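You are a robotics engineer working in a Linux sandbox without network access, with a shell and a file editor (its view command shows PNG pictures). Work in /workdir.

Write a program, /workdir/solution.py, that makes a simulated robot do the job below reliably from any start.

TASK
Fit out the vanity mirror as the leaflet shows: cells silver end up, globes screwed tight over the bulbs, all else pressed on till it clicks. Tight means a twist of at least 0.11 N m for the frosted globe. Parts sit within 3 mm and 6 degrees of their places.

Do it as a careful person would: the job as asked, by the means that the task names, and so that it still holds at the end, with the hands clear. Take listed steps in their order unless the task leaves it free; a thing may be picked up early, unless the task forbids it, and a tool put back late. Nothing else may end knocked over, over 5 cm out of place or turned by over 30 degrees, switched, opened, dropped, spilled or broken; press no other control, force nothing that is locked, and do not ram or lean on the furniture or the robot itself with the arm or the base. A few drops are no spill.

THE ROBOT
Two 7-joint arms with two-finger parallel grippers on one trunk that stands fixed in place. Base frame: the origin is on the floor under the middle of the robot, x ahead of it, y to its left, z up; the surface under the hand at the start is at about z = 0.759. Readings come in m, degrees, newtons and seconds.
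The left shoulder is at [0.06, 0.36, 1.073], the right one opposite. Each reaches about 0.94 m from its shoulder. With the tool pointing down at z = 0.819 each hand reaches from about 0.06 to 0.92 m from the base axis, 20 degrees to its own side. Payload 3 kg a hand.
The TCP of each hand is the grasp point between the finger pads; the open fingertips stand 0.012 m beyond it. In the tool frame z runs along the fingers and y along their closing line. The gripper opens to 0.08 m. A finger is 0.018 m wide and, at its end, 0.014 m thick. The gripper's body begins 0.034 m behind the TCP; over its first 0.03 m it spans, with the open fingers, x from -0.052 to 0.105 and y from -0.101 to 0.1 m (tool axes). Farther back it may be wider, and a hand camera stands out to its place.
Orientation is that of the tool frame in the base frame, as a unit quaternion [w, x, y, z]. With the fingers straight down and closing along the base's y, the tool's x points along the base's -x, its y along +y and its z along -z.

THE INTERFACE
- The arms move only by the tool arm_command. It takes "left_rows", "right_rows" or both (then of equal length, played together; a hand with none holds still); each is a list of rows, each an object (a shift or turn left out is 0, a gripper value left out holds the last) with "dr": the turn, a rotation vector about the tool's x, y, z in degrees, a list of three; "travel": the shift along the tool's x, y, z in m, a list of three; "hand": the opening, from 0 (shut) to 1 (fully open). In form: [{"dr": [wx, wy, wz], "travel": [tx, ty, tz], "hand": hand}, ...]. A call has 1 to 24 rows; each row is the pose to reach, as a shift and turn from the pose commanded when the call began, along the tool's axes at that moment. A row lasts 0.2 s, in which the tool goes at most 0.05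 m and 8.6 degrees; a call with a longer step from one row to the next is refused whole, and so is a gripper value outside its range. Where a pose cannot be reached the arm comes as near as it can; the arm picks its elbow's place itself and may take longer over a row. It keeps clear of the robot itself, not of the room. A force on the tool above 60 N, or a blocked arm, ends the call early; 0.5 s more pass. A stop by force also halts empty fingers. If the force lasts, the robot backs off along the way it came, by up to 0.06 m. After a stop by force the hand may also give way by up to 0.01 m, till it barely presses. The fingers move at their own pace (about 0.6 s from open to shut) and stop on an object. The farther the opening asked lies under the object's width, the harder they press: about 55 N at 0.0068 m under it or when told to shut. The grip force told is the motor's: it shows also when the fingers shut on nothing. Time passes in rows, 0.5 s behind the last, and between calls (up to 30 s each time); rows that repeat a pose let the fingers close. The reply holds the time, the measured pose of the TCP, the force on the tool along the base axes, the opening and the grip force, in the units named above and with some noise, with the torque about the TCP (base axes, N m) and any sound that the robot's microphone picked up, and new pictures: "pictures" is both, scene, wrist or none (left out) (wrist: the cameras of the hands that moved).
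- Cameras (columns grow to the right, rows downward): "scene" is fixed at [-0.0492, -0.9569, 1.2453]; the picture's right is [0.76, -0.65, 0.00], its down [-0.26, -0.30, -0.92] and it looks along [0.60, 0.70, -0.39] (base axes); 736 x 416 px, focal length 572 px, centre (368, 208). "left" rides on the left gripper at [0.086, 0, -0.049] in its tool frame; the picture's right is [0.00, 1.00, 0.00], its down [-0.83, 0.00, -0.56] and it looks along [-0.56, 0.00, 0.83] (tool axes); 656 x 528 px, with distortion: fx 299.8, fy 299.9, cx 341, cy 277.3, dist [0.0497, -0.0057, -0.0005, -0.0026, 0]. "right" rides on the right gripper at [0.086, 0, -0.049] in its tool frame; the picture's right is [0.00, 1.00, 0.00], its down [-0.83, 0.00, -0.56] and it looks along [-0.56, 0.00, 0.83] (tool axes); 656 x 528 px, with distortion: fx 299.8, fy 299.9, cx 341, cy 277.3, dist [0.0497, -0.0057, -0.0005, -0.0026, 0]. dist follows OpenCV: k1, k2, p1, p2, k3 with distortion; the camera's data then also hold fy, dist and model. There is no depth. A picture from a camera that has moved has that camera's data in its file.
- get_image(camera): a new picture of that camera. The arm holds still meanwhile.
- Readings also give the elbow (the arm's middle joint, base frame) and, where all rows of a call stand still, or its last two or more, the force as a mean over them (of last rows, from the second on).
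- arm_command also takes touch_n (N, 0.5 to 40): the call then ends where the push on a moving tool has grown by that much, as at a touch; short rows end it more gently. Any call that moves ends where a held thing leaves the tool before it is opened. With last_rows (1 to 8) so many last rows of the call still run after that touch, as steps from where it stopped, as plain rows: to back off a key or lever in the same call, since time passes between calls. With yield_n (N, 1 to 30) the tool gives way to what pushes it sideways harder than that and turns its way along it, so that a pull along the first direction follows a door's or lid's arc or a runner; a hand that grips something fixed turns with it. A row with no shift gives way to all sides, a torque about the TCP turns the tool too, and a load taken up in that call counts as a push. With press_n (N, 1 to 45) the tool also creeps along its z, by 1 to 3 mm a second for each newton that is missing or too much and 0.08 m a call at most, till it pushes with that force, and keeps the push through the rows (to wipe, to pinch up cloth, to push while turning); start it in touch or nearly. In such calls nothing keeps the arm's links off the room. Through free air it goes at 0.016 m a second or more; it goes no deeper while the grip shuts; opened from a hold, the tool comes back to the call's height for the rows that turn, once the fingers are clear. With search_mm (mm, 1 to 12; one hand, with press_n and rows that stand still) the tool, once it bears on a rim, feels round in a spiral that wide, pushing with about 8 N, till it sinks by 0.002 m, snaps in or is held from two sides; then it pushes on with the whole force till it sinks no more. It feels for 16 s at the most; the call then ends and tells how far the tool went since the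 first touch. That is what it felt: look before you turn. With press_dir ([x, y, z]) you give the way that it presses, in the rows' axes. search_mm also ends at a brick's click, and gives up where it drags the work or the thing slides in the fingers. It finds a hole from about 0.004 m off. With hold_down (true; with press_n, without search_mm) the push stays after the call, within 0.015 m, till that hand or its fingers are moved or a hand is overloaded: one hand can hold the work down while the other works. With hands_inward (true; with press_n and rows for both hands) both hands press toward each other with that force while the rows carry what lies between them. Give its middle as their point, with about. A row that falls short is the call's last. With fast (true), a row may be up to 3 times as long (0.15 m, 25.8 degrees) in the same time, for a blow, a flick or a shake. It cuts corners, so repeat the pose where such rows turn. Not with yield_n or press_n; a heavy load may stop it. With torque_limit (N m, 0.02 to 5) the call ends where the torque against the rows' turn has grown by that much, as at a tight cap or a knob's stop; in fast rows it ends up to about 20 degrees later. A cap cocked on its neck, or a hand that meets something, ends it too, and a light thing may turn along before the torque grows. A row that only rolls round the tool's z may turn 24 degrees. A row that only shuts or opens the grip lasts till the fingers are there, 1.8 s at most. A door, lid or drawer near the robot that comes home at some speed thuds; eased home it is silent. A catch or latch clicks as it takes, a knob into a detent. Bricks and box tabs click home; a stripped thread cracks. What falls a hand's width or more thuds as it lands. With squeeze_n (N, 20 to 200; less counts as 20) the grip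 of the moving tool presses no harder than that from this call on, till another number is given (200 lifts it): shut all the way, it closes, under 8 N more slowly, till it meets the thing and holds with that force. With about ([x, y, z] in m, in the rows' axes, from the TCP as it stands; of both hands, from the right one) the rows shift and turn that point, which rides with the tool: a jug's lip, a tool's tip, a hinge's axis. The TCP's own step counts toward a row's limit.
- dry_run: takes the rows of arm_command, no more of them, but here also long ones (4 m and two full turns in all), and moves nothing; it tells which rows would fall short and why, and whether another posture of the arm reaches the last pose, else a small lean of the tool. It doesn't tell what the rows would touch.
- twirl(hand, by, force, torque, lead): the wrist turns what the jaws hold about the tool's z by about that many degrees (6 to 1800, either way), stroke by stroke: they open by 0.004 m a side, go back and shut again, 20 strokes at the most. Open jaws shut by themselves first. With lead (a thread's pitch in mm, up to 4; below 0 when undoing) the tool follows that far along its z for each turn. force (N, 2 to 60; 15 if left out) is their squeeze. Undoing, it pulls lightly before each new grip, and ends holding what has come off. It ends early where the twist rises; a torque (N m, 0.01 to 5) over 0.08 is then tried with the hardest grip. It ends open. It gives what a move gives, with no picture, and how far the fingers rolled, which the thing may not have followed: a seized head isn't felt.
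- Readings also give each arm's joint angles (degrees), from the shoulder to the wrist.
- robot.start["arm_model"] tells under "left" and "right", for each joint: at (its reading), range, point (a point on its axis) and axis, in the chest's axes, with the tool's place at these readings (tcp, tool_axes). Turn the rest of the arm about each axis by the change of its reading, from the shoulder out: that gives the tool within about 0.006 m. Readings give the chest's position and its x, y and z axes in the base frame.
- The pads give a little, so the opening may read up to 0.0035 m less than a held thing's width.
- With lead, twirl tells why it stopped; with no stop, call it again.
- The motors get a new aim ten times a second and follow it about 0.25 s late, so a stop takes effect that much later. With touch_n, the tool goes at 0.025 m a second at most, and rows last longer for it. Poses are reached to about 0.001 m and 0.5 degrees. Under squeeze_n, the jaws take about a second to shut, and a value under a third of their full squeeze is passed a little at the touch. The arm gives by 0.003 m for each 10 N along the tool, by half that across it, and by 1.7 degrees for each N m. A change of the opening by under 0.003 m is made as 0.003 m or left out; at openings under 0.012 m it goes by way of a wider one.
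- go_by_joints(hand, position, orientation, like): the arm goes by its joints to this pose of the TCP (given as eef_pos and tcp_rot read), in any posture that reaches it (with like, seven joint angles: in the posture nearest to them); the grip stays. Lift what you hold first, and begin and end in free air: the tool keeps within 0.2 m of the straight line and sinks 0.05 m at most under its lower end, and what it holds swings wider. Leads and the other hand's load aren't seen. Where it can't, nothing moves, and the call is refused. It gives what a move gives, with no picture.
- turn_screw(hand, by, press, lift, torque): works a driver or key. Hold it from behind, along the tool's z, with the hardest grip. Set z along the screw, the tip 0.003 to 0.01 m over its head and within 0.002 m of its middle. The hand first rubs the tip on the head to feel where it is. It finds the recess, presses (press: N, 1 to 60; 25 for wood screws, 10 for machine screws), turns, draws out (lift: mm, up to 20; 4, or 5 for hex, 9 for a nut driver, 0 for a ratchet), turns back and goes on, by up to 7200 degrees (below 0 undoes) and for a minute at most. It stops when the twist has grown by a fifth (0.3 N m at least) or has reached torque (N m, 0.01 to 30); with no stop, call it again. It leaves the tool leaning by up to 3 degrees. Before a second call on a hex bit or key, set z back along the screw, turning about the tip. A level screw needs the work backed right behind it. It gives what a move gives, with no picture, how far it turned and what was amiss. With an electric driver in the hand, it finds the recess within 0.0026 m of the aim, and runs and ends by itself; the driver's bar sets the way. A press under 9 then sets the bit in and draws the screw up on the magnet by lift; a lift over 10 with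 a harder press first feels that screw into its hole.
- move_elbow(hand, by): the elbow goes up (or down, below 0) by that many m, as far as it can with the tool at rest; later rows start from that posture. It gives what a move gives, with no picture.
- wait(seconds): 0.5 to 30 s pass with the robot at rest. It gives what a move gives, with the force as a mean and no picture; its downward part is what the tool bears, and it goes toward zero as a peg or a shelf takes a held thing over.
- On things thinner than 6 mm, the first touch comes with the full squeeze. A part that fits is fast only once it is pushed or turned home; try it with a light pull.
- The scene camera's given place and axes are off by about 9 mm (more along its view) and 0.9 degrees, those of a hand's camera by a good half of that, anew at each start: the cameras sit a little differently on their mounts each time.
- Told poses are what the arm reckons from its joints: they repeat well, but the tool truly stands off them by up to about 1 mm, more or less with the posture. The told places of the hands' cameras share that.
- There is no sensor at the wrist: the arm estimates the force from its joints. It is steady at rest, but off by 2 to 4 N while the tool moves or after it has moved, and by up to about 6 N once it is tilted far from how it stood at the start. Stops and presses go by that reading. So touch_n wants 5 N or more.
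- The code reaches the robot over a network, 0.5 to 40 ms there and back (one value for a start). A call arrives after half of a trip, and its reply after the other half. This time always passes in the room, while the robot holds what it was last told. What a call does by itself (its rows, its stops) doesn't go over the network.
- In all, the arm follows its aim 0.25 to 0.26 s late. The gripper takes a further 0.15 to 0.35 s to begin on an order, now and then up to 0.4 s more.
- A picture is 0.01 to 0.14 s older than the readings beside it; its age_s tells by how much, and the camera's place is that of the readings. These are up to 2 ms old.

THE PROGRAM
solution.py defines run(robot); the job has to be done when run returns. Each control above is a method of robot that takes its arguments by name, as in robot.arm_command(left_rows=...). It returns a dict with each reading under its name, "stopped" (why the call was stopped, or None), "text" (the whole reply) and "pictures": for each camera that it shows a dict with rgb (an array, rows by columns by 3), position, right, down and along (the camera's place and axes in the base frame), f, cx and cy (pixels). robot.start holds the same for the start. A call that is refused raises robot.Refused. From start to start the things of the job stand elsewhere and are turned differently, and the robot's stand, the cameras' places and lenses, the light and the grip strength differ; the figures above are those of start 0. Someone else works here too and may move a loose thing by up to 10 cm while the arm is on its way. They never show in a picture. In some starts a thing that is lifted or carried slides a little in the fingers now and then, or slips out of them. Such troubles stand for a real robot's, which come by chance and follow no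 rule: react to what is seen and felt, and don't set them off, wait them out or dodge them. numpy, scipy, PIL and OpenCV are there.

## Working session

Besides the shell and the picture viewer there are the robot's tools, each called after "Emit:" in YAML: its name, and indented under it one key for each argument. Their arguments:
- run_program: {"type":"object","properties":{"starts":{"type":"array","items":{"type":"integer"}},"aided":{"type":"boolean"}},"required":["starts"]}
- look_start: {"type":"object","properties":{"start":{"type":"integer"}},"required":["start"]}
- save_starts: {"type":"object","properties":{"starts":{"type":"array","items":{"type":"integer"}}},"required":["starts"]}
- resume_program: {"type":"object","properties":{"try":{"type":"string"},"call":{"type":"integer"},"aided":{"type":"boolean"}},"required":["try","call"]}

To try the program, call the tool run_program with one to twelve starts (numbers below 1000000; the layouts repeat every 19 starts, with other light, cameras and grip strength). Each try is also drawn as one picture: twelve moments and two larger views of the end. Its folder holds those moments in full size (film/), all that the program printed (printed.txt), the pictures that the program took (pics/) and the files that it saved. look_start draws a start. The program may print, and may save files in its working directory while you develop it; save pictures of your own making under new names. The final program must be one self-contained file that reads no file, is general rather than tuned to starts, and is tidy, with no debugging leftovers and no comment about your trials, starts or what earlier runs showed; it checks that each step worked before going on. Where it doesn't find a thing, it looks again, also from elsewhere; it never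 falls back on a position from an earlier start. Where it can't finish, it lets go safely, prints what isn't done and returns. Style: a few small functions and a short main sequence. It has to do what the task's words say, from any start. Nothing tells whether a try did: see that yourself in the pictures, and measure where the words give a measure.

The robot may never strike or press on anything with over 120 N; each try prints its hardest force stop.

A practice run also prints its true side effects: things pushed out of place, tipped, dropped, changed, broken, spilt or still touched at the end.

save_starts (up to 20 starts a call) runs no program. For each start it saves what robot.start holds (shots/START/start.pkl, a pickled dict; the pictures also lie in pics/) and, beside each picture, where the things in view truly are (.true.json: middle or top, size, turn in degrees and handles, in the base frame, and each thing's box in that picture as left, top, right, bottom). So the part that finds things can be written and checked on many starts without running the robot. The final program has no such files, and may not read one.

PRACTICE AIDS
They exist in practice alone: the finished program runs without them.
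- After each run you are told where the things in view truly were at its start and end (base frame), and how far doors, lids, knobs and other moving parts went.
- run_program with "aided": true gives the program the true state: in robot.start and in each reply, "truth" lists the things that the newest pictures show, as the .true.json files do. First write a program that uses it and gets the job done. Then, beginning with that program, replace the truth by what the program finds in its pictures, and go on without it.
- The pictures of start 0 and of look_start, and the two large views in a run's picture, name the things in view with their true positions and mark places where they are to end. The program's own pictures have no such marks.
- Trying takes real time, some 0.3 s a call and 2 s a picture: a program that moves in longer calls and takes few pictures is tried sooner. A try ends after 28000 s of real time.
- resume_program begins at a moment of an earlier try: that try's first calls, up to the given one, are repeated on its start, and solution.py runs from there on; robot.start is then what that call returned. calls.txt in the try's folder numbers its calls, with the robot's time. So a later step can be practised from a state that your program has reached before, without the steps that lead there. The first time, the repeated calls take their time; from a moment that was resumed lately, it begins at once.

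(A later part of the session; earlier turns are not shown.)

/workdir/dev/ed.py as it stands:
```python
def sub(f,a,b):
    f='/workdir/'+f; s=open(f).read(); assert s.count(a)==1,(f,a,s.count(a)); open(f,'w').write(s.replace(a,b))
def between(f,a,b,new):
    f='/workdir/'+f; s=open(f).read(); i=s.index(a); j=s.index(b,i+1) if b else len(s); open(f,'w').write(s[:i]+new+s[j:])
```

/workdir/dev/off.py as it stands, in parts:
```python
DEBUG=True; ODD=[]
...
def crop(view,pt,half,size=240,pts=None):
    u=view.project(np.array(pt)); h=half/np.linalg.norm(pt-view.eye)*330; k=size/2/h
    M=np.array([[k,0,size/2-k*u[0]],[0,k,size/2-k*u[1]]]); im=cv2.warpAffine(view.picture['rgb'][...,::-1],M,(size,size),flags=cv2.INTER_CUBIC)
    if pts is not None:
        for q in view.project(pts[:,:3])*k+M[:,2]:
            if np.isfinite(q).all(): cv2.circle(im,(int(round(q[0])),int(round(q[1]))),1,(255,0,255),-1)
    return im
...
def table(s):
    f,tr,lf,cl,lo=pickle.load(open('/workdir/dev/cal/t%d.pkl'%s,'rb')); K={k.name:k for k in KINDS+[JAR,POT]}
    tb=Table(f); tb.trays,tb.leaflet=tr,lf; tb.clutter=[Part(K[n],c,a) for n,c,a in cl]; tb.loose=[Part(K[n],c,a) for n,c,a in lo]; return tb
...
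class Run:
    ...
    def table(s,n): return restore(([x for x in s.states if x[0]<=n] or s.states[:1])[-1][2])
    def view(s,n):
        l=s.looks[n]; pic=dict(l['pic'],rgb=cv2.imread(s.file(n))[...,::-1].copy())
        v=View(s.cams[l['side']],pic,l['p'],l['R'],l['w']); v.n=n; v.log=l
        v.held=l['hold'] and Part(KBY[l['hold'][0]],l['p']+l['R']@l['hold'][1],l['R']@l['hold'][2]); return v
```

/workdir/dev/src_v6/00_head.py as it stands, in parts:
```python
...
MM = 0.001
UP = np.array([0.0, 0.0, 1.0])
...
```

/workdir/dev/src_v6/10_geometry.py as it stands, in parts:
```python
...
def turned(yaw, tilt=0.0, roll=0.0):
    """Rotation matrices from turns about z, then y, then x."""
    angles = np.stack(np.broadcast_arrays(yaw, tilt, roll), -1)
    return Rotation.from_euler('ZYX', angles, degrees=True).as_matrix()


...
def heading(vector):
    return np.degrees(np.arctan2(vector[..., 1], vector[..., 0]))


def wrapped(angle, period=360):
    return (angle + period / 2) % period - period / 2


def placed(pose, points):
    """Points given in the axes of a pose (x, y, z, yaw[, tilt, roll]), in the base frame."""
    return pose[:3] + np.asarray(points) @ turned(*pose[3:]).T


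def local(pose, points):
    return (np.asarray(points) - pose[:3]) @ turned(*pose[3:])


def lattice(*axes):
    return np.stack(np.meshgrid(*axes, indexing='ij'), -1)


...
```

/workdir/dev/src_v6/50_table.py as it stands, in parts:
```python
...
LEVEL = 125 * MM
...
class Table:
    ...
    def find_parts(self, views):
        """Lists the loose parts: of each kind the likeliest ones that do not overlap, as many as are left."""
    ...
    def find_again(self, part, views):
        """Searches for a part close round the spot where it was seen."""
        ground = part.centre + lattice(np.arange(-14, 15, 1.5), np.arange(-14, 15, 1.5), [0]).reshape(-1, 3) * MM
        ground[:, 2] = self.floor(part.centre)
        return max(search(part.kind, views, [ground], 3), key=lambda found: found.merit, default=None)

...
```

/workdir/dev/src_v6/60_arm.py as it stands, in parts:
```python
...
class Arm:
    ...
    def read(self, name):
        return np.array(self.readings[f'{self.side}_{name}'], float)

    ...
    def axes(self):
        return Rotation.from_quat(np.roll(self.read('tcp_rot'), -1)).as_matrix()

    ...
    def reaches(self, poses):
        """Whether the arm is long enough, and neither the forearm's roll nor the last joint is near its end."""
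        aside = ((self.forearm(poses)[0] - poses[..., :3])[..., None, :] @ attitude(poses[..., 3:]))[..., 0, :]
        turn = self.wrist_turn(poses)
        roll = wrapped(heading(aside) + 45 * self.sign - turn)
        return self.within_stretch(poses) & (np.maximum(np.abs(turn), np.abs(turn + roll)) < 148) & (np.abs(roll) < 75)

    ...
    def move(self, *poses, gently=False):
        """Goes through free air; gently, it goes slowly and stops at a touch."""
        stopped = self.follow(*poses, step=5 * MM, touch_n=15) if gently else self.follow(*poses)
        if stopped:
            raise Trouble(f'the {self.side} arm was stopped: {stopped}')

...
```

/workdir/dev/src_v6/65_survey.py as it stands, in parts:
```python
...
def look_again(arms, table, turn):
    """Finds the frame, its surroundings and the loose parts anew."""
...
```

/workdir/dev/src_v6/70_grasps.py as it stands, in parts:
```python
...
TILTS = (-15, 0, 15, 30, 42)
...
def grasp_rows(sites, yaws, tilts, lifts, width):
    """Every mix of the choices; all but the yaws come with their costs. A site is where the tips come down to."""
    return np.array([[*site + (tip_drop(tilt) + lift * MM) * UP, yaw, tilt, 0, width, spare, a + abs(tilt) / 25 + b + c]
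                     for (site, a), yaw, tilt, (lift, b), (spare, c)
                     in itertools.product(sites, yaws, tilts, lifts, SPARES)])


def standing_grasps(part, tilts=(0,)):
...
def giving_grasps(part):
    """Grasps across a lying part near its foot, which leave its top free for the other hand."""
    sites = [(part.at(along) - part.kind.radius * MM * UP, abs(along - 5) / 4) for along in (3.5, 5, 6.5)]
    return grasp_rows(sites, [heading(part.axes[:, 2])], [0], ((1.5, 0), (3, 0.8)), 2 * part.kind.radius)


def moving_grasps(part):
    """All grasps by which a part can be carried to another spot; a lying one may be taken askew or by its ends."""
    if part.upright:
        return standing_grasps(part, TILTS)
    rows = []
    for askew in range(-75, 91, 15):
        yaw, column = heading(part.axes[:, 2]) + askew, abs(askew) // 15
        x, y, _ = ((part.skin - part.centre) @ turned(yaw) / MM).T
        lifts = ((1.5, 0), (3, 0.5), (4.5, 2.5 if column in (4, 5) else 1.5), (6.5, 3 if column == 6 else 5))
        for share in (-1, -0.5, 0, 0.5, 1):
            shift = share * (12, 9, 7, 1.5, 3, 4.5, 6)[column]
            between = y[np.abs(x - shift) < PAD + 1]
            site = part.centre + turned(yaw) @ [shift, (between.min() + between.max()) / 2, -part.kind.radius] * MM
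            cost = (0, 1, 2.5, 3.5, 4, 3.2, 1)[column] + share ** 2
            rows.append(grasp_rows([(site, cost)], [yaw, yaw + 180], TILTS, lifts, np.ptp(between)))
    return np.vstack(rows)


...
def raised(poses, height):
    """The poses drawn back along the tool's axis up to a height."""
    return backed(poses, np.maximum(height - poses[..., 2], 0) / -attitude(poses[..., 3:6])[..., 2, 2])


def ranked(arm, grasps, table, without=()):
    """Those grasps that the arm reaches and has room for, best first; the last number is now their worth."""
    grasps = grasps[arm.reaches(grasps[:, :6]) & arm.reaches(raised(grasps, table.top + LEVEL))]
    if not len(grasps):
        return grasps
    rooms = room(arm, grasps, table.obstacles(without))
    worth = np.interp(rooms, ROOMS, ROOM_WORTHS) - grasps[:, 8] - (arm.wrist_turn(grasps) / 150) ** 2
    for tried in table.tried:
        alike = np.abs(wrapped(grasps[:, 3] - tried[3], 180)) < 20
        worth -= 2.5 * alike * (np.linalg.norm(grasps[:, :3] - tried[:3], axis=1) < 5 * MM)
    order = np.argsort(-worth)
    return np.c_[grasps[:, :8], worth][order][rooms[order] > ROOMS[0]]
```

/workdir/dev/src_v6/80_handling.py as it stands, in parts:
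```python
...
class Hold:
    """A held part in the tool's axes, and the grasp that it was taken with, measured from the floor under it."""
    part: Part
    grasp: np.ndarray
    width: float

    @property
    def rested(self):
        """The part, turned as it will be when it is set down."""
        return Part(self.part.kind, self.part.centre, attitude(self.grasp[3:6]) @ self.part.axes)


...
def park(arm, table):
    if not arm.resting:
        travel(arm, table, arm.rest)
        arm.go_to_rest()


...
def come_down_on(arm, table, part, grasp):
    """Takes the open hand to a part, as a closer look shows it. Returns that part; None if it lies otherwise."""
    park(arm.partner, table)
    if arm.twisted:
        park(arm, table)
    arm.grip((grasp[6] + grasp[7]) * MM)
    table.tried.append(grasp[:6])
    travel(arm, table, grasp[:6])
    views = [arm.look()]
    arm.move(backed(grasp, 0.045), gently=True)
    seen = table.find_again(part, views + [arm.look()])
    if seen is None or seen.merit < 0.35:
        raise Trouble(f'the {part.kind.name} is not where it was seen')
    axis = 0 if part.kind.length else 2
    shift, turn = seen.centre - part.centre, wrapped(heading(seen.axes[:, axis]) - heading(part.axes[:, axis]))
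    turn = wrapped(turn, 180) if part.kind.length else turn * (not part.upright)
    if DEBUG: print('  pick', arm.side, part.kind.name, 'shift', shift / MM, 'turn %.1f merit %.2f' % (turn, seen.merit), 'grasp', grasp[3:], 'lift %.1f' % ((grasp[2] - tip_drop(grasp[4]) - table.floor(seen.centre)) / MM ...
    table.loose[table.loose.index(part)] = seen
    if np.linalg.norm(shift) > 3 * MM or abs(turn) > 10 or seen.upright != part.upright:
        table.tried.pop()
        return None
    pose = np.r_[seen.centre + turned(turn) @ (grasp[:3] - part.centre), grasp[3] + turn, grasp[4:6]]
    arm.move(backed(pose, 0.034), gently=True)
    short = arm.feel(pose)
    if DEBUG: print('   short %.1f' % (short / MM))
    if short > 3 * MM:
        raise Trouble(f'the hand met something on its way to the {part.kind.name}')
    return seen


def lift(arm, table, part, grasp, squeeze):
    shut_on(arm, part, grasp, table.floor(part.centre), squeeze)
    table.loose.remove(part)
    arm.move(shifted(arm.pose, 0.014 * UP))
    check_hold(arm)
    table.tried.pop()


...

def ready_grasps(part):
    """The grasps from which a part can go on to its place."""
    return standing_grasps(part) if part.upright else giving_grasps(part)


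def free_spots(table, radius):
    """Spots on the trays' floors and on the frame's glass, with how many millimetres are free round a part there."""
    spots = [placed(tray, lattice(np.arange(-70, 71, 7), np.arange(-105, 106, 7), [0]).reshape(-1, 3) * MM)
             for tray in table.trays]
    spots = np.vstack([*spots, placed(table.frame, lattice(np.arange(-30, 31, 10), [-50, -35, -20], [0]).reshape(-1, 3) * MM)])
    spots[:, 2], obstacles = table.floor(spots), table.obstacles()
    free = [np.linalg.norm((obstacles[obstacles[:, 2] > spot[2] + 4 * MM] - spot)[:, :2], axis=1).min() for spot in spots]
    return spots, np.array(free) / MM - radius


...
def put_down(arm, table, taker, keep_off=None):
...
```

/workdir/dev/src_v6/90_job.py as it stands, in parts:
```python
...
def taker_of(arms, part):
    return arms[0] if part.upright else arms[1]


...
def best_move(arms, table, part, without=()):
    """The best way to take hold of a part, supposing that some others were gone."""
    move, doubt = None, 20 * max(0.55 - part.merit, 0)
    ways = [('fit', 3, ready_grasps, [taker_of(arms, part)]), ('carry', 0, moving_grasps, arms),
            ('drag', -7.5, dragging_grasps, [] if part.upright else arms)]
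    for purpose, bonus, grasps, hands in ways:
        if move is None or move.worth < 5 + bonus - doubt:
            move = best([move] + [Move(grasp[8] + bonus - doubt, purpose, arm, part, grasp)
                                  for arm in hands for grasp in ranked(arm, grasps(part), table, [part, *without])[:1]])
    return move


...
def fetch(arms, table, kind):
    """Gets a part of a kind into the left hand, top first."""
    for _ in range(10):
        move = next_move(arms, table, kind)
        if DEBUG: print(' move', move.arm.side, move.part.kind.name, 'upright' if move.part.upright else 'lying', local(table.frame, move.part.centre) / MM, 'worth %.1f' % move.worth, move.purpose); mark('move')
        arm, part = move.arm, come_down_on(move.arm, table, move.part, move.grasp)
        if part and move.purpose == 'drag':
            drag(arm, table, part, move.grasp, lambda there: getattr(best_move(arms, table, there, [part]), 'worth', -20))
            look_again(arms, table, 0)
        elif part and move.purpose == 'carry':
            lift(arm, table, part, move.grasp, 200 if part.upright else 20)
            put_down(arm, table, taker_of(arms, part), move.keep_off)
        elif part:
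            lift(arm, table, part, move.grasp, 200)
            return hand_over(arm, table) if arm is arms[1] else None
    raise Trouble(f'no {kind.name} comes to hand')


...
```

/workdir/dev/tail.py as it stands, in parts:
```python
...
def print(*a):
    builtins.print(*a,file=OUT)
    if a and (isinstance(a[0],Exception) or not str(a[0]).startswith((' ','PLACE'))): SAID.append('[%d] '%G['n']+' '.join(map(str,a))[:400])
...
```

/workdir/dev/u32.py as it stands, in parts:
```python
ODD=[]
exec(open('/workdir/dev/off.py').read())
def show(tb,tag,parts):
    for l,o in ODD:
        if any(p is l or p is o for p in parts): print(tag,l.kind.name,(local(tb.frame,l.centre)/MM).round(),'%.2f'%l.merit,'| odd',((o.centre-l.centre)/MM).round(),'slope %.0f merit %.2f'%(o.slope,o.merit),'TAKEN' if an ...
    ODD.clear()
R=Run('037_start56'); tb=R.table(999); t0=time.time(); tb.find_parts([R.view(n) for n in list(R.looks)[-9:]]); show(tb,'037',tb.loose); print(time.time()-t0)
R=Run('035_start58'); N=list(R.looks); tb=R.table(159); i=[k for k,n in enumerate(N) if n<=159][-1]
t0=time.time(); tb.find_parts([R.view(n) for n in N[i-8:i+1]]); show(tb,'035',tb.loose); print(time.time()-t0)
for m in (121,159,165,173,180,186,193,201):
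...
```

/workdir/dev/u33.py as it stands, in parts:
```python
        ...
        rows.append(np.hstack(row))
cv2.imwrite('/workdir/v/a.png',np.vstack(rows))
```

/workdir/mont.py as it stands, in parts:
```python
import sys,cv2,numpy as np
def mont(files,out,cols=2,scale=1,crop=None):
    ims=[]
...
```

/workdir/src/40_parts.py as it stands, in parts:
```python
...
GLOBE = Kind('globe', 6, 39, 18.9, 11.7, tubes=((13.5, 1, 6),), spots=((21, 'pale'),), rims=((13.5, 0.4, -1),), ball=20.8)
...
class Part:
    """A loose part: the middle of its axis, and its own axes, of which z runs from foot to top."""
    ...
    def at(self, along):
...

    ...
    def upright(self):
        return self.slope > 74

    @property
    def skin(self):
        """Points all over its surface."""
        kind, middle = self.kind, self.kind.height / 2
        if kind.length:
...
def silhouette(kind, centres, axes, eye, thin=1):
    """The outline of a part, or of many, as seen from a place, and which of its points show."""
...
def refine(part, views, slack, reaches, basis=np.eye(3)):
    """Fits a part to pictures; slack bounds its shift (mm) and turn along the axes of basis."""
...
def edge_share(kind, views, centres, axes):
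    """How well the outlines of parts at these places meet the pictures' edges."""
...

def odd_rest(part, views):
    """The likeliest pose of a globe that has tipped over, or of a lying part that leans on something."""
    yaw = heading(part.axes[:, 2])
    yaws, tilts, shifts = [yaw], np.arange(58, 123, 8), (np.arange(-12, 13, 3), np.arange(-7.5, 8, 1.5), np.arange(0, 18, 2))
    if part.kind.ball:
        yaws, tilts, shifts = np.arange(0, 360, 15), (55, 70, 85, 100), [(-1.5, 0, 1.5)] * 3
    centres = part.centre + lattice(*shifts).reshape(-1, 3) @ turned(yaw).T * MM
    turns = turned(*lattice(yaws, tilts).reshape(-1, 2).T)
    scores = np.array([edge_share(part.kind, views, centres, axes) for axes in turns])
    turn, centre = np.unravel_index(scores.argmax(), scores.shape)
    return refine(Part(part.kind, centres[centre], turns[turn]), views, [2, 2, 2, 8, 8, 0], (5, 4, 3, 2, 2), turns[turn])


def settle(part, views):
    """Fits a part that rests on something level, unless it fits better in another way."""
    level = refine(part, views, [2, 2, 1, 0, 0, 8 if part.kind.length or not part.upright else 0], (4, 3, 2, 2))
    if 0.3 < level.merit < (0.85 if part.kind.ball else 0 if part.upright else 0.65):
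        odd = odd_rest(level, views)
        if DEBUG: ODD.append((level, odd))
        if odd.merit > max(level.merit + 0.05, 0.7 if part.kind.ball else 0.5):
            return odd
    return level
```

```bash
cd /workdir && python - <<'E'
exec(open('/workdir/dev/ed.py').read())
between('src/40_parts.py',"def odd_rest(part, views):",None,'''def odd_rest(part, views):
    """The likeliest pose of a globe that has tipped over, or of a lying part that leans on something."""
    yaw = heading(part.axes[:, 2])
    if part.kind.ball:
        angles, shifts = lattice(np.arange(0, 360, 15), (55, 70, 85, 100)), lattice(*[(-1.5, 0, 1.5)] * 3)
    else:
        angles = lattice((yaw, yaw + 180), np.arange(58, 123, 8))
        shifts = lattice(np.arange(-12, 13, 3), np.arange(-7.5, 8, 1.5), np.arange(0, 18, 2))
    turns, centres = turned(*angles.reshape(-1, 2).T), part.centre + shifts.reshape(-1, 3) @ turned(yaw).T * MM
    scores = np.array([edge_share(part.kind, views, centres, axes) for axes in turns])
    fits = [refine(Part(part.kind, centres[scores[i].argmax()], turns[i]), views, [2, 2, 2, 8, 8, 0], (5, 4, 3, 2, 2), turns[i])
            for i in np.argsort(-scores.max(1))[:5]]
    return max(fits, key=lambda each: each.merit)


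def settle(part, views):
    """Fits a part that rests on something level, unless it fits clearly better in another way."""
    level = refine(part, views, [2, 2, 1, 0, 0, 8 if part.kind.length or not part.upright else 0], (4, 3, 2, 2))
    if 0.3 < level.merit < (0.88 if part.kind.ball else 0 if part.upright else 0.65):
        odd = odd_rest(level, views)
        if DEBUG: ODD.append((level, odd))
        if odd.merit > max(level.merit + 0.1, 0.72 if part.kind.ball else 0.58):
            return odd
    return level


''')
E
python dev/u32.py
cat > dev/u34.py <<'E'
exec(open('/workdir/dev/off.py').read())
import re
def show(tb,tag,parts):
    for l,o in ODD:
        if any(p is l or p is o for p in parts):
            CNT[l.kind.name]=CNT.get(l.kind.name,0)+1
            if o.merit>l.merit+0.03: print(tag,l.kind.name,(local(tb.frame,l.centre)/MM).round(),'%.2f'%l.merit,'| odd',((o.centre-l.centre)/MM).round(),'slope %.0f turn %.0f merit %.2f'%(o.slope,wrapped(heading(o.axes[:,2])-heading(l.axes[:,2])),o.merit),'TAKEN' if any(p is o for p in parts) else '',flush=True)
    ODD.clear()
CNT={}
for name in sys.argv[1:]:
    R=Run(name); N=list(R.looks); m0=R.states[0][0]; tb=R.table(m0); t0=time.time()
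    first=[n for n in N if n<=m0]; S=first[-13:-8]+first[-4:]
    tb.find_parts([R.view(n) for n in S]); print(name,len(tb.loose),'%.0fs'%(time.time()-t0)); show(tb,'survey',tb.loose)
    for k,xyz,m in re.findall(r' move \w+ (globe|bulb) \w+ \[(.*?)\].*\n +\[(\d+)\] mark',open(R.dir+'/log.txt').read()):
        m=int(m); tb=R.table(m); at=placed(tb.frame,np.array(xyz.split(),float)*MM); part=min(tb.loose,key=lambda p:np.linalg.norm(p.centre-at))
        p=tb.find_again(part,[R.view(n) for n in [n for n in N if n>m][:2]]); show(tb,m,[p])
print(CNT)
E
(python dev/u34.py 034_start5{5,6,7,8} 027_start5{0,1,2} > /tmp/a.txt 2>&1 &  python dev/u34.py 034_start{59,60,61,62} 027_start{41,45,54} > /tmp/b.txt 2>&1; wait); cat /tmp/a.txt /tmp/b.txt
```

```text
037 globe [120. 271. -14.] 0.84 | odd [1. 0. 1.] slope 41 merit 0.75 
037 globe [   5. -437.   -9.] 0.86 | odd [ 0. -1.  0.] slope 53 merit 0.85 
037 globe [ 21. 217.  -8.] 0.43 | odd [ 2.  1. -2.] slope 3 merit 0.82 TAKEN
037 globe [  21. -211.  -12.] 0.78 | odd [-0. -1.  1.] slope 29 merit 0.97 TAKEN
6.437907934188843
035 cell [ 49. 134. -21.] 0.45 | odd [-5. -2.  8.] slope 24 merit 0.65 TAKEN
035 bulb [ -33. -223.  -27.] 0.47 | odd [-2. -3. -0.] slope 2 merit 0.79 TAKEN
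035 globe [ -9. 335.  -9.] 0.84 | odd [1. 0. 1.] slope 38 merit 0.78 
035 globe [-11. 175.  -9.] 0.78 | odd [ 0. -1.  0.] slope 39 merit 0.78 
35.85996174812317
159 cell [ 45. 126. -21.] 0.39 | odd [  6. -11.   1.] slope 10 merit 0.48 
165 cell [ 38. 128. -26.] 0.45 | odd [ 5.  6. 13.] slope 25 merit 0.75 TAKEN
173 cell [ 45. 126. -25.] 0.51 | odd [-2.  8. 12.] slope 19 merit 0.59 
180 cell [ 48. 126. -26.] 0.39 | odd [-5.  9. 15.] slope 20 merit 0.60 TAKEN
186 cell [ 48. 129. -27.] 0.44 | odd [-4.  3. 15.] slope 26 merit 0.78 TAKEN
193 cell [ 45. 132. -20.] 0.46 | odd [-0.  0.  5.] slope 26 merit 0.70 TAKEN
201 cell [ 46. 117. -21.] 0.45 | odd [-1.  4.  1.] slope 18 merit 0.55 
034_start55 17 43s
survey bulb [ -57. -466.  -21.] 0.63 | odd [0. 0. 0.] slope 1 turn 0 merit 0.67 
survey bulb [  72. -259.  -22.] 0.64 | odd [ 0. -0. -1.] slope 5 turn -2 merit 0.70 
survey bulb [ 97. 411. -25.] 0.34 | odd [-5. -8. -2.] slope 0 turn -6 merit 0.81 TAKEN
survey globe [ 39. 339.  -9.] 0.82 | odd [0. 1. 0.] slope 45 turn -95 merit 0.85 
261 bulb [  73. -260.  -21.] 0.63 | odd [-0.  1.  1.] slope -2 turn -179 merit 0.66 
553 bulb [ -49. -249.  -22.] 0.37 | odd [-1.  9.  0.] slope 3 turn 13 merit 0.84 TAKEN
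754 globe [ 37. 259.  -8.] 0.86 | odd [ 1. -1.  1.] slope 37 turn 137 merit 0.90 
794 globe [   4. -357.   -9.] 0.79 | odd [ 0. -1.  1.] slope 35 turn 91 merit 0.89 
800 globe [   4. -357.   -8.] 0.82 | odd [ 0. -1.  1.] slope 37 turn 105 merit 0.91 
881 globe [   8. -277.   -8.] 0.78 | odd [-0. -1.  1.] slope 37 turn 77 merit 0.93 TAKEN
886 globe [   8. -277.   -8.] 0.81 | odd [ 0. -1.  1.] slope 37 turn 105 merit 0.90 
947 globe [  47. -426.   -8.] 0.84 | odd [-0. -1.  1.] slope 37 turn 77 merit 0.90 
034_start56 17 44s
survey bulb [  72. -468.  -21.] 0.54 | odd [-9.  5. -1.] slope 1 turn -2 merit 0.84 TAKEN
survey bulb [-103.  395.  -26.] 0.52 | odd [ 1. -1. -0.] slope 3 turn 12 merit 0.77 TAKEN
survey bulb [-95. 149. -27.] 0.48 | odd [-7. -1.  1.] slope 1 turn -11 merit 0.73 TAKEN
survey globe [ -0. 185.  -9.] 0.75 | odd [ 0. -1.  0.] slope 49 turn 95 merit 0.82 
352 bulb [-98. 391. -26.] 0.46 | odd [-5.  2. -1.] slope 3 turn -6 merit 0.94 TAKEN
440 bulb [ 109. -219.  -27.] 0.34 | odd [-7. -1.  0.] slope -0 turn -2 merit 0.87 TAKEN
519 bulb [ 89. 239. -22.] 0.34 | odd [-5. -3. -0.] slope 1 turn 4 merit 0.86 TAKEN
632 bulb [  51. -328.  -22.] 0.60 | odd [-1. -1.  1.] slope -3 turn 179 merit 0.65 
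034_start57 17 33s
601 bulb [ 25. 130. -27.] 0.57 | odd [0. 1. 1.] slope 4 turn -3 merit 0.72 TAKEN
632 bulb [  72. -316.  -22.] 0.32 | odd [-7. -5.  2.] slope -3 turn -179 merit 0.70 TAKEN
698 bulb [ -54. -333.  -22.] 0.37 | odd [-7. -1.  0.] slope 6 turn -15 merit 0.84 TAKEN
034_start58 17 34s
survey globe [-116. -405.  -14.] 0.88 | odd [-1. -1.  0.] slope 49 turn 49 merit 0.92 
454 bulb [   1. -340.  -22.] 0.37 | odd [-5. -6. -0.] slope -4 turn -180 merit 0.74 TAKEN
517 globe [ -15. -285.   -8.] 0.81 | odd [ 0. -1.  1.] slope 36 turn 105 merit 0.93 TAKEN
554 bulb [ -29. -386.  -22.] 0.40 | odd [-0.  7.  0.] slope 4 turn -3 merit 0.83 TAKEN
624 bulb [105. 273. -26.] 0.46 | odd [-6.  2. -0.] slope -0 turn 13 merit 0.72 TAKEN
718 globe [-10. 175.  -8.] 0.83 | odd [ 1. -1.  0.] slope 39 turn 123 merit 0.86 
841 globe [   2. -311.   -8.] 0.77 | odd [ 0. -1.  0.] slope 34 turn 94 merit 0.81 
880 globe [  57. -342.   -8.] 0.86 | odd [1. 0. 1.] slope 35 turn 180 merit 0.89 
922 globe [-117. -404.  -13.] 0.75 | odd [-1. -0.  1.] slope 36 turn 1 merit 0.83 
027_start50 17 39s
survey bulb [-83. 401. -26.] 0.40 | odd [-2. -8. -0.] slope -0 turn 13 merit 0.71 TAKEN
414 bulb [  50. -296.  -22.] 0.36 | odd [ 6. -6.  1.] slope -0 turn -2 merit 0.83 TAKEN
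558 bulb [116. 306. -28.] 0.53 | odd [-0.  0. -1.] slope 4 turn -6 merit 0.85 TAKEN
937 globe [   2. -394.   -8.] 0.87 | odd [-1. -1.  0.] slope 41 turn 52 merit 0.98 TAKEN
027_start51 17 47s
survey bulb [138. 302. -26.] 0.63 | odd [-0. -0.  0.] slope -2 turn -3 merit 0.77 TAKEN
survey bulb [-66. 252. -26.] 0.64 | odd [ 0. -0. -0.] slope -0 turn 2 merit 0.69 
390 bulb [  69. -301.  -22.] 0.38 | odd [-4. -6.  1.] slope -2 turn -176 merit 0.74 TAKEN
027_start52 17 40s
survey bulb [ -44. -414.  -21.] 0.39 | odd [ 5. 10. -0.] slope 1 turn 8 merit 0.79 TAKEN
survey bulb [-96. 171. -28.] 0.50 | odd [-5. -1.  1.] slope 3 turn -9 merit 0.81 TAKEN
survey globe [ -98. -243.  -13.] 0.85 | odd [-1.  0.  0.] slope 59 turn -16 merit 0.90 
{'bulb': 33, 'globe': 37}
034_start59 17 32s
survey bulb [-85. 246. -21.] 0.41 | odd [ 7. -5. -0.] slope 5 turn -12 merit 0.74 TAKEN
594 bulb [ -39. -224.  -27.] 0.39 | odd [-3. -7.  1.] slope 2 turn 1 merit 0.67 TAKEN
034_start60 17 44s
248 bulb [  11. -361.  -20.] 0.63 | odd [ 0. -0.  1.] slope -1 turn 1 merit 0.68 
255 bulb [   4. -355.  -22.] 0.44 | odd [ 5. -7.  2.] slope -1 turn -2 merit 0.77 TAKEN
339 bulb [   8. -342.  -22.] 0.35 | odd [-7. -6.  3.] slope -2 turn 179 merit 0.74 TAKEN
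1076 globe [  87. -283.   -8.] 0.86 | odd [ 0. -1.  1.] slope 35 turn 104 merit 0.91 
034_start61 17 35s
439 bulb [ -86. -297.  -26.] 0.50 | odd [-6.  2.  0.] slope 2 turn 1 merit 0.81 TAKEN
492 bulb [ -95. -420.  -27.] 0.47 | odd [ 5. -3.  0.] slope 2 turn -12 merit 0.87 TAKEN
588 bulb [ 64. 366. -22.] 0.48 | odd [-5. -1. -1.] slope -0 turn -10 merit 0.90 TAKEN
761 bulb [  10. -268.  -22.] 0.53 | odd [ 2. -5. -1.] slope 1 turn -6 merit 0.87 TAKEN
855 bulb [  66. -294.  -21.] 0.45 | odd [-6. -4.  0.] slope -1 turn 2 merit 0.71 TAKEN
902 globe [-17. 204.  -9.] 0.53 | odd [ 1. -0.  0.] slope 38 turn 163 merit 0.59 
034_start62 17 42s
survey bulb [ -85. -430.  -27.] 0.50 | odd [-5. -0.  2.] slope 1 turn 8 merit 0.75 TAKEN
survey bulb [-103. -489.  -27.] 0.50 | odd [3. 5. 5.] slope -33 turn -6 merit 0.61 TAKEN
377 bulb [-101. -479.  -27.] 0.51 | odd [0. 2. 1.] slope -3 turn 176 merit 0.71 TAKEN
516 bulb [  81. -284.  -21.] 0.41 | odd [ 6. -6.  2.] slope -1 turn -2 merit 0.79 TAKEN
845 bulb [  83. -299.  -22.] 0.36 | odd [-6. -7.  2.] slope -2 turn -178 merit 0.67 TAKEN
027_start41 17 45s
survey bulb [ 127. -238.  -26.] 0.42 | odd [-9.  3. -1.] slope 0 turn 9 merit 0.90 TAKEN
survey bulb [-43. 177. -23.] 0.49 | odd [-6.  1.  1.] slope 0 turn -5 merit 0.83 TAKEN
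308 bulb [   2. -357.  -22.] 0.42 | odd [ 5. -6.  1.] slope -1 turn -9 merit 0.86 TAKEN
375 bulb [-41. 387. -22.] 0.61 | odd [-0.  1.  0.] slope 4 turn -3 merit 0.89 TAKEN
027_start45 17 40s
survey bulb [ -35. -311.  -20.] 0.52 | odd [-3.  4. -0.] slope 3 turn -18 merit 0.89 TAKEN
400 bulb [ -81. -252.  -27.] 0.40 | odd [-6.  2.  1.] slope 2 turn -1 merit 0.83 TAKEN
555 bulb [  58. -318.  -21.] 0.41 | odd [-6. -0.  2.] slope 3 turn 8 merit 0.86 TAKEN
694 bulb [-69. 318. -23.] 0.64 | odd [-0. -0. -1.] slope 3 turn 5 merit 0.89 TAKEN
812 globe [  11. -337.   -9.] 0.87 | odd [ 0. -1.  0.] slope 37 turn 91 merit 0.90 
878 globe [-14. 345.  -8.] 0.85 | odd [ 1. -0.  0.] slope 39 turn 152 merit 0.88 
027_start54 17 40s
survey bulb [ -29. -394.  -24.] 0.46 | odd [ 0. -1. -3.] slope 4 turn 4 merit 0.59 TAKEN
survey bulb [-105.  247.  -26.] 0.46 | odd [-4.  5. -1.] slope 3 turn 0 merit 0.82 TAKEN
survey globe [  34. -264.  -13.] 0.61 | odd [ 1.  0. -0.] slope 49 turn -166 merit 0.66 
437 bulb [  89. -288.  -21.] 0.36 | odd [-2. -5. -3.] slope -2 turn -177 merit 0.61 TAKEN
521 bulb [  98. -336.  -22.] 0.40 | odd [-5.  2. -3.] slope -2 turn -179 merit 0.63 TAKEN
584 bulb [ 65. 394. -21.] 0.41 | odd [ 2. -6. -0.] slope 1 turn -12 merit 0.91 TAKEN
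784 globe [ -2. 273.  -9.] 0.40 | odd [-3.  1.  2.] slope 35 turn 166 merit 0.90 TAKEN
789 globe [ -2. 204.  -8.] 0.31 | odd [-2. -4.  1.] slope 7 turn 105 merit 0.49 
{'bulb': 36, 'globe': 31}
```

```bash
cd /workdir && python - <<'E'
exec(open('/workdir/dev/ed.py').read())
sub('src/40_parts.py',"""        if odd.merit > max(level.merit + 0.1, 0.72 if part.kind.ball else 0.58):
""","""        distinct = odd.slope < 25 if part.kind.ball else abs(odd.slope) > 12
        if distinct and odd.merit > max(level.merit + 0.08, 0.58):
""")
sub('src/70_grasps.py','''def moving_grasps(part):
    """All grasps by which a part can be carried to another spot; a lying one may be taken askew or by its ends."""
    if part.upright:
        return standing_grasps(part, TILTS)
''','''def righting_grasps(part):
    """Grasps on a globe that has tipped over, from which the opposite tilt of the hand stands it up."""
    return np.vstack([grasp_rows([(part.at(part.kind.ball) - 13 * MM * UP, 0)], [heading(part.axes[:, 2]) + turn], [tilt],
                                 [(0, 0)], 2 * part.kind.radius) for turn, tilt in ((180, min(TILTS)), (0, max(TILTS)))])


def ready_grasps(part):
    """The grasps from which a part can go on to its place."""
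    if part.upright:
        return standing_grasps(part)
    return giving_grasps(part) if part.kind.lies and abs(part.slope) < 12 else np.empty((0, 9))


def moving_grasps(part):
    """All grasps by which a part can be carried to another spot; a lying one may be taken askew or by its ends."""
    if part.upright or part.kind.ball:
        return standing_grasps(part, TILTS) if part.upright else righting_grasps(part)
''')
between('src/80_handling.py',"def ready_grasps(part):","def free_spots(","")
sub('src/70_grasps.py',"""    grasps = grasps[arm.reaches(grasps[:, :6]) & arm.reaches(raised(grasps, table.top + LEVEL))]
    if not""","""    if len(grasps):
        grasps = grasps[arm.reaches(grasps[:, :6]) & arm.reaches(raised(grasps, table.top + LEVEL))]
    if not""")
sub('src/80_handling.py',"or seen.upright != part.upright:","or abs(seen.slope - part.slope) > 12:")
sub('src/80_handling.py',"""    table.loose.remove(part)
""","""    if part.kind.ball and not part.upright:
        arm.hold.grasp[[2, 4]] = 26 * MM, min(TILTS) + max(TILTS) - grasp[4]
    table.loose.remove(part)
""")
sub('src/80_handling.py','''"""A held part in the tool's axes, and the grasp that it was taken with, measured from the floor under it."""''','''"""A held part in the tool's axes, and the grasp in which it can be set down, measured from the floor under it."""''')
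E
python mk.py 037_start56:787 troubles=3 upto=16
```

```text
built 1671 lines
```

Emit:
resume_program:
  try: "037_start56"
  call: 787

```text
start 56: the program ran to its end; ended at 3020 s after 793 calls; force stops 0; side effects: vm globe1 on the floor; nail tips was pushed out of place; picture: runs/038_start56/film.png
truly, at the start (base frame, m): vanity mirror frame middle [0.596, 0.13, 0.78], turned -87.0 degrees; battery cell middle [0.657, 0.534, 0.791], turned -179.0 degrees; battery cell middle [0.641, 0.429, 0.791], turned -87.0 degrees; small bulb middle [0.658, -0.162, 0.772], turned 27.0 degrees; small bulb middle [0.665, 0.411, 0.772], turned 30.0 degrees; small bulb middle [0.706, -0.043, 0.767], turned -170.0 degrees; small bulb middle [0.484, 0.314, 0.767], turned 69.0 degrees; small bulb middle [0.682, -0.287, 0.772], turned 141.0 degrees; frosted globe middle [0.575, 0.515, 0.785], turned -87.0 degrees; frosted globe middle [0.61, -0.105, 0.785], turned -86.0 degrees; frosted globe middle [0.579, 0.436, 0.785], turned -87.0 degrees; frosted globe middle [0.616, -0.184, 0.785], turned -86.0 degrees; frosted globe middle [0.583, 0.356, 0.785], turned -87.0 degrees; frosted globe middle [0.621, -0.264, 0.785], turned -86.0 degrees; battery cover middle [0.645, 0.359, 0.777], turned -87.0 degrees; dimmer knob middle [0.558, -0.17, 0.773], turned 158.0 degrees
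truly, at the end (base frame, m): vanity mirror frame middle [0.596, 0.13, 0.78], turned -87.0 degrees; small bulb middle [0.529, 0.09, 0.8], turned -18.0 degrees; frosted globe middle [0.659, 0.253, 0.805], turned 110.0 degrees; frosted globe middle [0.103, 0.504, 0.02], turned 154.0 degrees; frosted globe middle [0.667, 0.097, 0.805], turned 180.0 degrees; frosted globe middle [0.671, -0.084, 0.785], turned 79.0 degrees; frosted globe middle [0.663, 0.175, 0.805], turned 122.0 degrees; frosted globe middle [0.521, 0.245, 0.805], turned -97.0 degrees; battery cover middle [0.603, -0.002, 0.807], turned -87.0 degrees; dimmer knob middle [0.6, 0.051, 0.792], turned 178.0 degrees; magnifying mirror middle [0.592, 0.21, 0.791], turned -6.0 degrees
truly, parts that move: brush washer button slides from 0 (shut) to 4 (open) mm: -0 at the start, -0 to -0 on the way, -0 at the end; pencil drawer slides from 0 (shut) to 343 (open) mm: 0 at the start, 0 to 0 on the way, 0 at the end; brush washer disc turns from 0 (shut) to 360 (open) degrees: 0 at the start, 0 to 0 on the way, 0 at the end; hair clip drawer slides from 0 (shut) to 343 (open) mm: 0 at the start, 0 to 0 on the way, 0 at the end; facial steamer nozzle turns from 0 (shut) to 50 (open) degrees: 0 at the start, 0 to 0 on the way, 0 at the end; ultrasonic bath button slides from 0 (shut) to 4 (open) mm: -0 at the start, -0 to -0 on the way, -0 at the end; scrunchie drawer slides from 0 (shut) to 343 (open) mm: 0 at the start, 0 to 0 on the way, 0 at the end
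[938] the globe does not go into its place | [1260] no globe comes to hand | [1369] the fingers did not shut on the globe | [1470] no globe comes to hand | [1576] no globe comes to hand | [1580] a globe could not be fitted | [1580] END fitted 15 calls 1580 looks 158
```

```bash
cd /workdir; grep -v "lowered [12]\|firm\|stopped in\|short\|aim yaw\|seen\|foot\|screwed" runs/038_start56/log.txt | cut -c1-140 | sed -n '1,100p'
```

```text
  LOOSE [('glo', 0.87, 5, -437), ('glo', 0.83, 120, 271), ('glo', 0.78, 21, -211), ('glo', 0.69, -1, 184), ('glo', 0.43, 21, 217)]
PLACE 11 globe (69, 78) t 1423.2
 move left globe upright [120.1 271.  -14.1] worth 8.4 fit
    [787] mark
  pick left globe shift [-0.4 -0.3  0.4] turn 0.0 merit 0.90 grasp [ 0.   0.   0.  37.8 12.   5.4] lift 11.1
  in hand [-0.2 -0.1  0.6] [0.1 0.1] merit 0.97
  in hand [-0.   0.2  0.1] [-0.4 -0.1] merit 0.85
  lowered 0 0 to -4.6
PLACE 12 globe (69, 0) t 1551.2
 move left globe upright [ -1.5 184.5  -8.6] worth 8.4 fit
    [830] mark
  pick left globe shift [-0.1  0.3  0.3] turn 0.0 merit 0.86 grasp [270.    0.    0.   37.8  12.    5.4] lift 11.2
  in hand [ 0.  -0.1  0.3] [0.2 0.1] merit 0.97
  in hand [-0.1 -0.1  0.5] [0.2 0.1] merit 0.97
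  lowered 0 0 to -4.4
PLACE 13 globe (69, -78) t 1679.7
 move left globe upright [  20.9 -210.2  -12.3] worth 6.8 fit
    [876] mark
  pick left globe shift [-1.1 -0.6 -0.4] turn 0.0 merit 0.45 grasp [270.    0.    0.   37.8  12.    3.8] lift 16.2
  in hand [-0.1 -0.1  0.1] [-0.1  0. ] merit 0.65
  in hand [-0.2 -0.  -0.4] [-0.2  0. ] merit 0.65
  lowered 0 0 to 21.6
the globe does not go into its place
PLACE 13 globe (69, -78) t 1779.9
  LOOSE [('glo', 0.86, 6, -436), ('glo', 0.85, 22, 218), ('glo', 0.79, 43, -258)]
 move left globe upright [  42.6 -257.6  -10.3] worth 8.5 fit
    [974] mark
  pick left globe shift [-0.6 -1.4  2.1] turn 0.0 merit 0.99 grasp [260.    0.    0.   37.8  12.    5.5] lift 9.6
 move left globe lying [ 21.6 218.   -9.8] worth 4.5 carry
    [980] mark
  pick left globe shift [ 1.9  1.6 -0.7] turn -38.3 merit 0.71 grasp [218.3 -15.    0.   37.8  12.    4.5] lift 4.8
 move left globe upright [ 23.5 219.5 -10.5] worth 8.5 fit
    [987] mark
  pick left globe shift [-1.9 -1.7  0.6] turn 0.0 merit 0.85 grasp [350.    0.    0.   37.8  12.    5.5] lift 9.4
 move left globe lying [ 21.6 217.9  -9.9] worth 4.6 carry
    [994] mark
  pick left globe shift [0.3 0.9 0.2] turn -13.6 merit 0.87 grasp [230.6 -15.    0.   37.8  12.    4.6] lift 5.3
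 move left globe lying [ 21.9 218.8  -9.7] worth 4.4 carry
    [1001] mark
  pick left globe shift [ 0.4 -0.3 -0.7] turn 8.2 merit 0.90 grasp [217.  -15.    0.   37.8  12.    4.4] lift 5.0
 move left globe lying [ 22.3 218.4 -10.4] worth 4.5 carry
    [1009] mark
  pick left globe shift [-0.3  0.3  0.6] turn -8.4 merit 0.89 grasp [225.2 -15.    0.   37.8  12.    4.5] lift 4.7
 move left globe lying [ 22.1 218.7  -9.8] worth 4.4 carry
    [1017] mark
  pick left globe shift [0.2 0.  0.2] turn 0.4 merit 0.91 grasp [216.8 -15.    0.   37.8  12.    4.4] lift 4.8
 move left globe lying [  -0.4 -314.2   -3.7] worth 4.8 carry
    [1037] mark
  pick left globe shift [-8.8 -7.1 -4.9] turn -40.0 merit 0.84 grasp [220.  -15.    0.   37.8  12.    4.8] lift 12.1
 move left globe upright [  -9.5 -320.8   -8.6] worth 8.5 fit
    [1044] mark
  pick left globe shift [-0.9 -0.2 -0. ] turn 0.0 merit 0.94 grasp [270.    0.    0.   37.8  12.    5.5] lift 11.3
  in hand [ 0.  -0.  -0.5] [ 0.2 -0. ] merit 1.00
  in hand [ 0.3 -0.   0.1] [-0. -0.] merit 0.97
  lowered 0 0 to -4.7
PLACE 14 globe (-69, 78) t 2103.1
 move right globe upright [   5.2 -436.    -8.9] worth 4.3 carry
    [1093] mark
  pick right globe shift [-0.5  0.5  0.7] turn 0.0 merit 0.90 grasp [300.  -15.    0.   37.8  12.    4.3] lift 10.6
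 move left globe upright [  -0.1 -355.8   -8.1] worth 8.5 fit
    [1116] mark
  pick left globe shift [ 0.4 -0.3  0.1] turn 0.0 merit 0.98 grasp [270.    0.    0.   37.8  12.    5.5] lift 11.3
  in hand [ 0.1 -0.1  0.3] [0.1 0.1] merit 0.94
  in hand [-0.1 -0.   0.3] [0.3 0.1] merit 0.97
  lowered 0 0 to -4.8
PLACE 15 globe (-69, 0) t 2305.9
 move left globe lying [  41.6 -258.5   -8. ] worth 3.7 carry
    [1165] mark
  pick left globe shift [ 0.1  1.4 -1.8] turn -81.0 merit 0.70 grasp [261.  -15.    0.   37.8  12.    3.7] lift 5.8
 move left globe upright [  41.7 -257.2   -9.8] worth 8.5 fit
    [1171] mark
  pick left globe shift [-0.2 -1.8  1.6] turn 0.0 merit 1.00 grasp [280.    0.    0.   37.8  12.    5.5] lift 9.9
 move left globe lying [  41.4 -258.9   -8.1] worth 3.2 carry
    [1178] mark
  pick left globe shift [ 0.2  0.4 -0.1] turn -0.7 merit 0.93 grasp [261.8 -15.    0.   37.8  12.    3.2] lift 5.7
 move right globe lying [  40.5 -277.9   -3.1] worth -2.9 drag
    [1197] mark
  pick right globe shift [15.9 13.8 -5. ] turn -40.0 merit 0.35 grasp [40.   0.   0.   0.   7.   4.6] lift 42.7
 move left globe upright [  57.1 -265.    -8.2] worth 4.6 fit
    [1206] mark
  pick left globe shift [ 5.2  3.6 -1.1] turn 0.0 merit 0.85 grasp [280.    0.    0.   37.8  12.    5.5] lift 11.5
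 move right globe lying [  62.5 -261.7   -9.2] worth -2.8 drag
    [1215] mark
  pick right globe shift [0.3 0.4 0.7] turn -62.2 merit 0.72 grasp [62.2  0.   0.   0.   7.   4.7] lift 36.6
 move left globe upright [  62.8 -261.3   -8.5] worth 8.5 fit
    [1225] mark
  pick left globe shift [-0.  -0.4 -0.5] turn 0.0 merit 0.85 grasp [290.    0.    0.   37.8  12.    5.5] lift 11.2
 move left globe lying [  62.7 -261.7   -9. ] worth 2.5 carry
    [1234] mark
  pick left globe shift [-0.1  0.4 -0.8] turn -20.8 merit 0.81 grasp [254.  -15.    0.   37.8  12.    2.5] lift 5.4
 move right globe lying [  62.6 -261.2   -9.8] worth -2.8 drag
    [1241] mark
  pick right globe shift [0.6 0.4 0.4] turn -53.2 merit 0.84 grasp [53.2  0.   0.   0.   7.   4.7] lift 36.0
 move left globe upright [  63.3 -260.9   -9.4] worth 8.5 fit
    [1252] mark
  pick left globe shift [-0.5 -0.7  0.6] turn 0.0 merit 0.85 grasp [290.    0.    0.   37.8  12.    5.5] lift 10.3
no globe comes to hand
PLACE 15 globe (-69, 0) t 2477.5
  LOOSE [('glo', 0.79, 64, -261), ('glo', 0.42, 82, 36)]
 move left globe upright [  64.  -260.7   -9.9] worth 8.5 fit
```

```bash
cd /workdir && cat > dev/u35.py <<'E'
exec(open('/workdir/dev/off.py').read())
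R=Run('038_start56'); N=list(R.looks); ims=[]
for m in (876,980,1165,1171,1215,1225):
    tb=R.table(m); at={876:(21,-210),980:(21,218)}.get(m,(50,-260)); part=min(tb.loose,key=lambda p:np.linalg.norm(local(tb.frame,p.centre)[:2]/MM-at))
    V=[R.view(n) for n in [n for n in N if n>m][:2]]; ODD.clear(); p=tb.find_again(part,V)
    print(m,[('%.2f'%l.merit,'%.2f slope %.0f'%(o.merit,o.slope)) for l,o in ODD])
    for v in V:
        s,vis=silhouette(GLOBE,p.centre,p.axes,v.eye); ims.append(crop(v,p.centre,0.04,300,s[vis])); cv2.putText(ims[-1],str(m),(5,20),0,.6,(0,0,255),2)
cv2.imwrite('/workdir/v/a.png',np.vstack([np.hstack(ims[i:i+4]) for i in range(0,len(ims),4)]))
E
python dev/u35.py
```

```text
876 [('0.45', '0.59 slope 25')]
980 [('0.71', '0.89 slope 0')]
1165 [('0.70', '0.91 slope 37')]
1171 [('0.32', '1.00 slope -30')]
1215 [('0.72', '0.80 slope 36')]
1225 [('0.70', '0.81 slope -1')]
```

View /workdir/v/a.png

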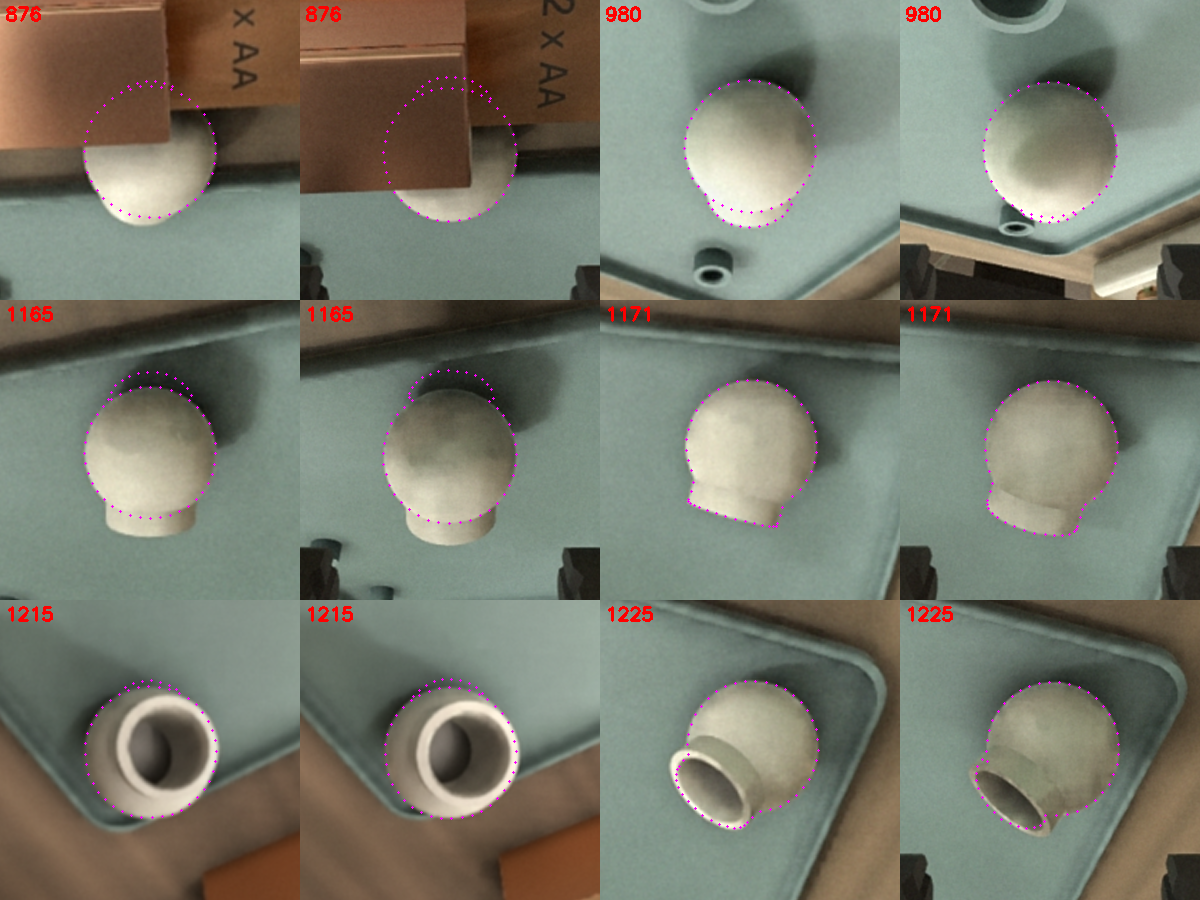

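```bash
cd /workdir && python - <<'E'
exec(open('/workdir/dev/ed.py').read())
sub('src/40_parts.py',"(55, 70, 85, 100)","np.arange(70, 170, 15)")
sub('src/40_parts.py',"odd.slope < 25 if","odd.slope < 31 if")
sub('src/50_table.py','''        """Searches for a part close round the spot where it was seen."""
''','''        """Searches for a part close round the spot where it was seen; a tipped globe may hide its neck from here."""
        if part.tipped:
            return refine(part, views, [2, 2, 1, 2, 2, 2], (8, 5, 3, 2, 2))
''')
sub('src/40_parts.py','''        return self.slope > 74
''','''        return self.slope > 74

    @property
    def tipped(self):
        return not (self.upright or self.kind.lies)
''')
sub('src/80_handling.py',"""    if part.kind.ball and not part.upright:
        arm.hold.grasp[[2, 4]] = 26 * MM, min(TILTS) + max(TILTS) - grasp[4]
""","""    if part.tipped:
        swing = min(np.ptp(TILTS), (90 if part.slope > 0 else 15) - part.slope)
        arm.hold.grasp[[2, 4]] += (4 * MM if part.slope > 0 else 0), -np.sign(grasp[4]) * swing
""")
sub('src/80_handling.py',"""def lift(arm, table, part, grasp, squeeze):
""",'''def lift(arm, table, part, grasp, squeeze):
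    """Takes a part up. A tipped globe is to be set down standing or, if that is too far round, with its neck low."""
''')
sub('src/70_grasps.py',"if part.upright or part.kind.ball:","if part.upright or part.tipped:")
sub('src/90_job.py',"[] if part.upright else arms)]","[] if part.upright or part.tipped else arms)]")
sub('src/90_job.py',"""            put_down(arm, table, taker_of(arms, part), move.keep_off)
""","""            put_down(arm, table, taker_of(arms, part), move.keep_off)
            if part.tipped:
                park(arm, table)
                look_again(arms, table, 0)
""")
sub('src/90_job.py',"return arms[0] if part.upright else arms[1]","return arms[0] if part.upright or part.tipped else arms[1]")
E
cat > dev/x25.py <<'E'
_job=job
def job(arms,table):
    look_again(arms,table,0); print('SLOPES',[(round(p.slope),round(p.merit,2)) for p in table.loose])
    table.loose=[p for p in table.loose if p.tipped]+[Part(p.kind,p.centre,p.axes,0.1) for p in table.loose if not p.tipped]
    _job(arms,table)
_c=come_down_on
def come_down_on(arm,table,part,grasp):
    print('  slope %.0f heading %.0f merit %.2f'%(part.slope,heading(part.axes[:,2]),part.merit)); return _c(arm,table,part,grasp)
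E
python mk.py 038_start56:1580 troubles=1 upto=16 dev/x25.py
```

```text
built 1690 lines
```

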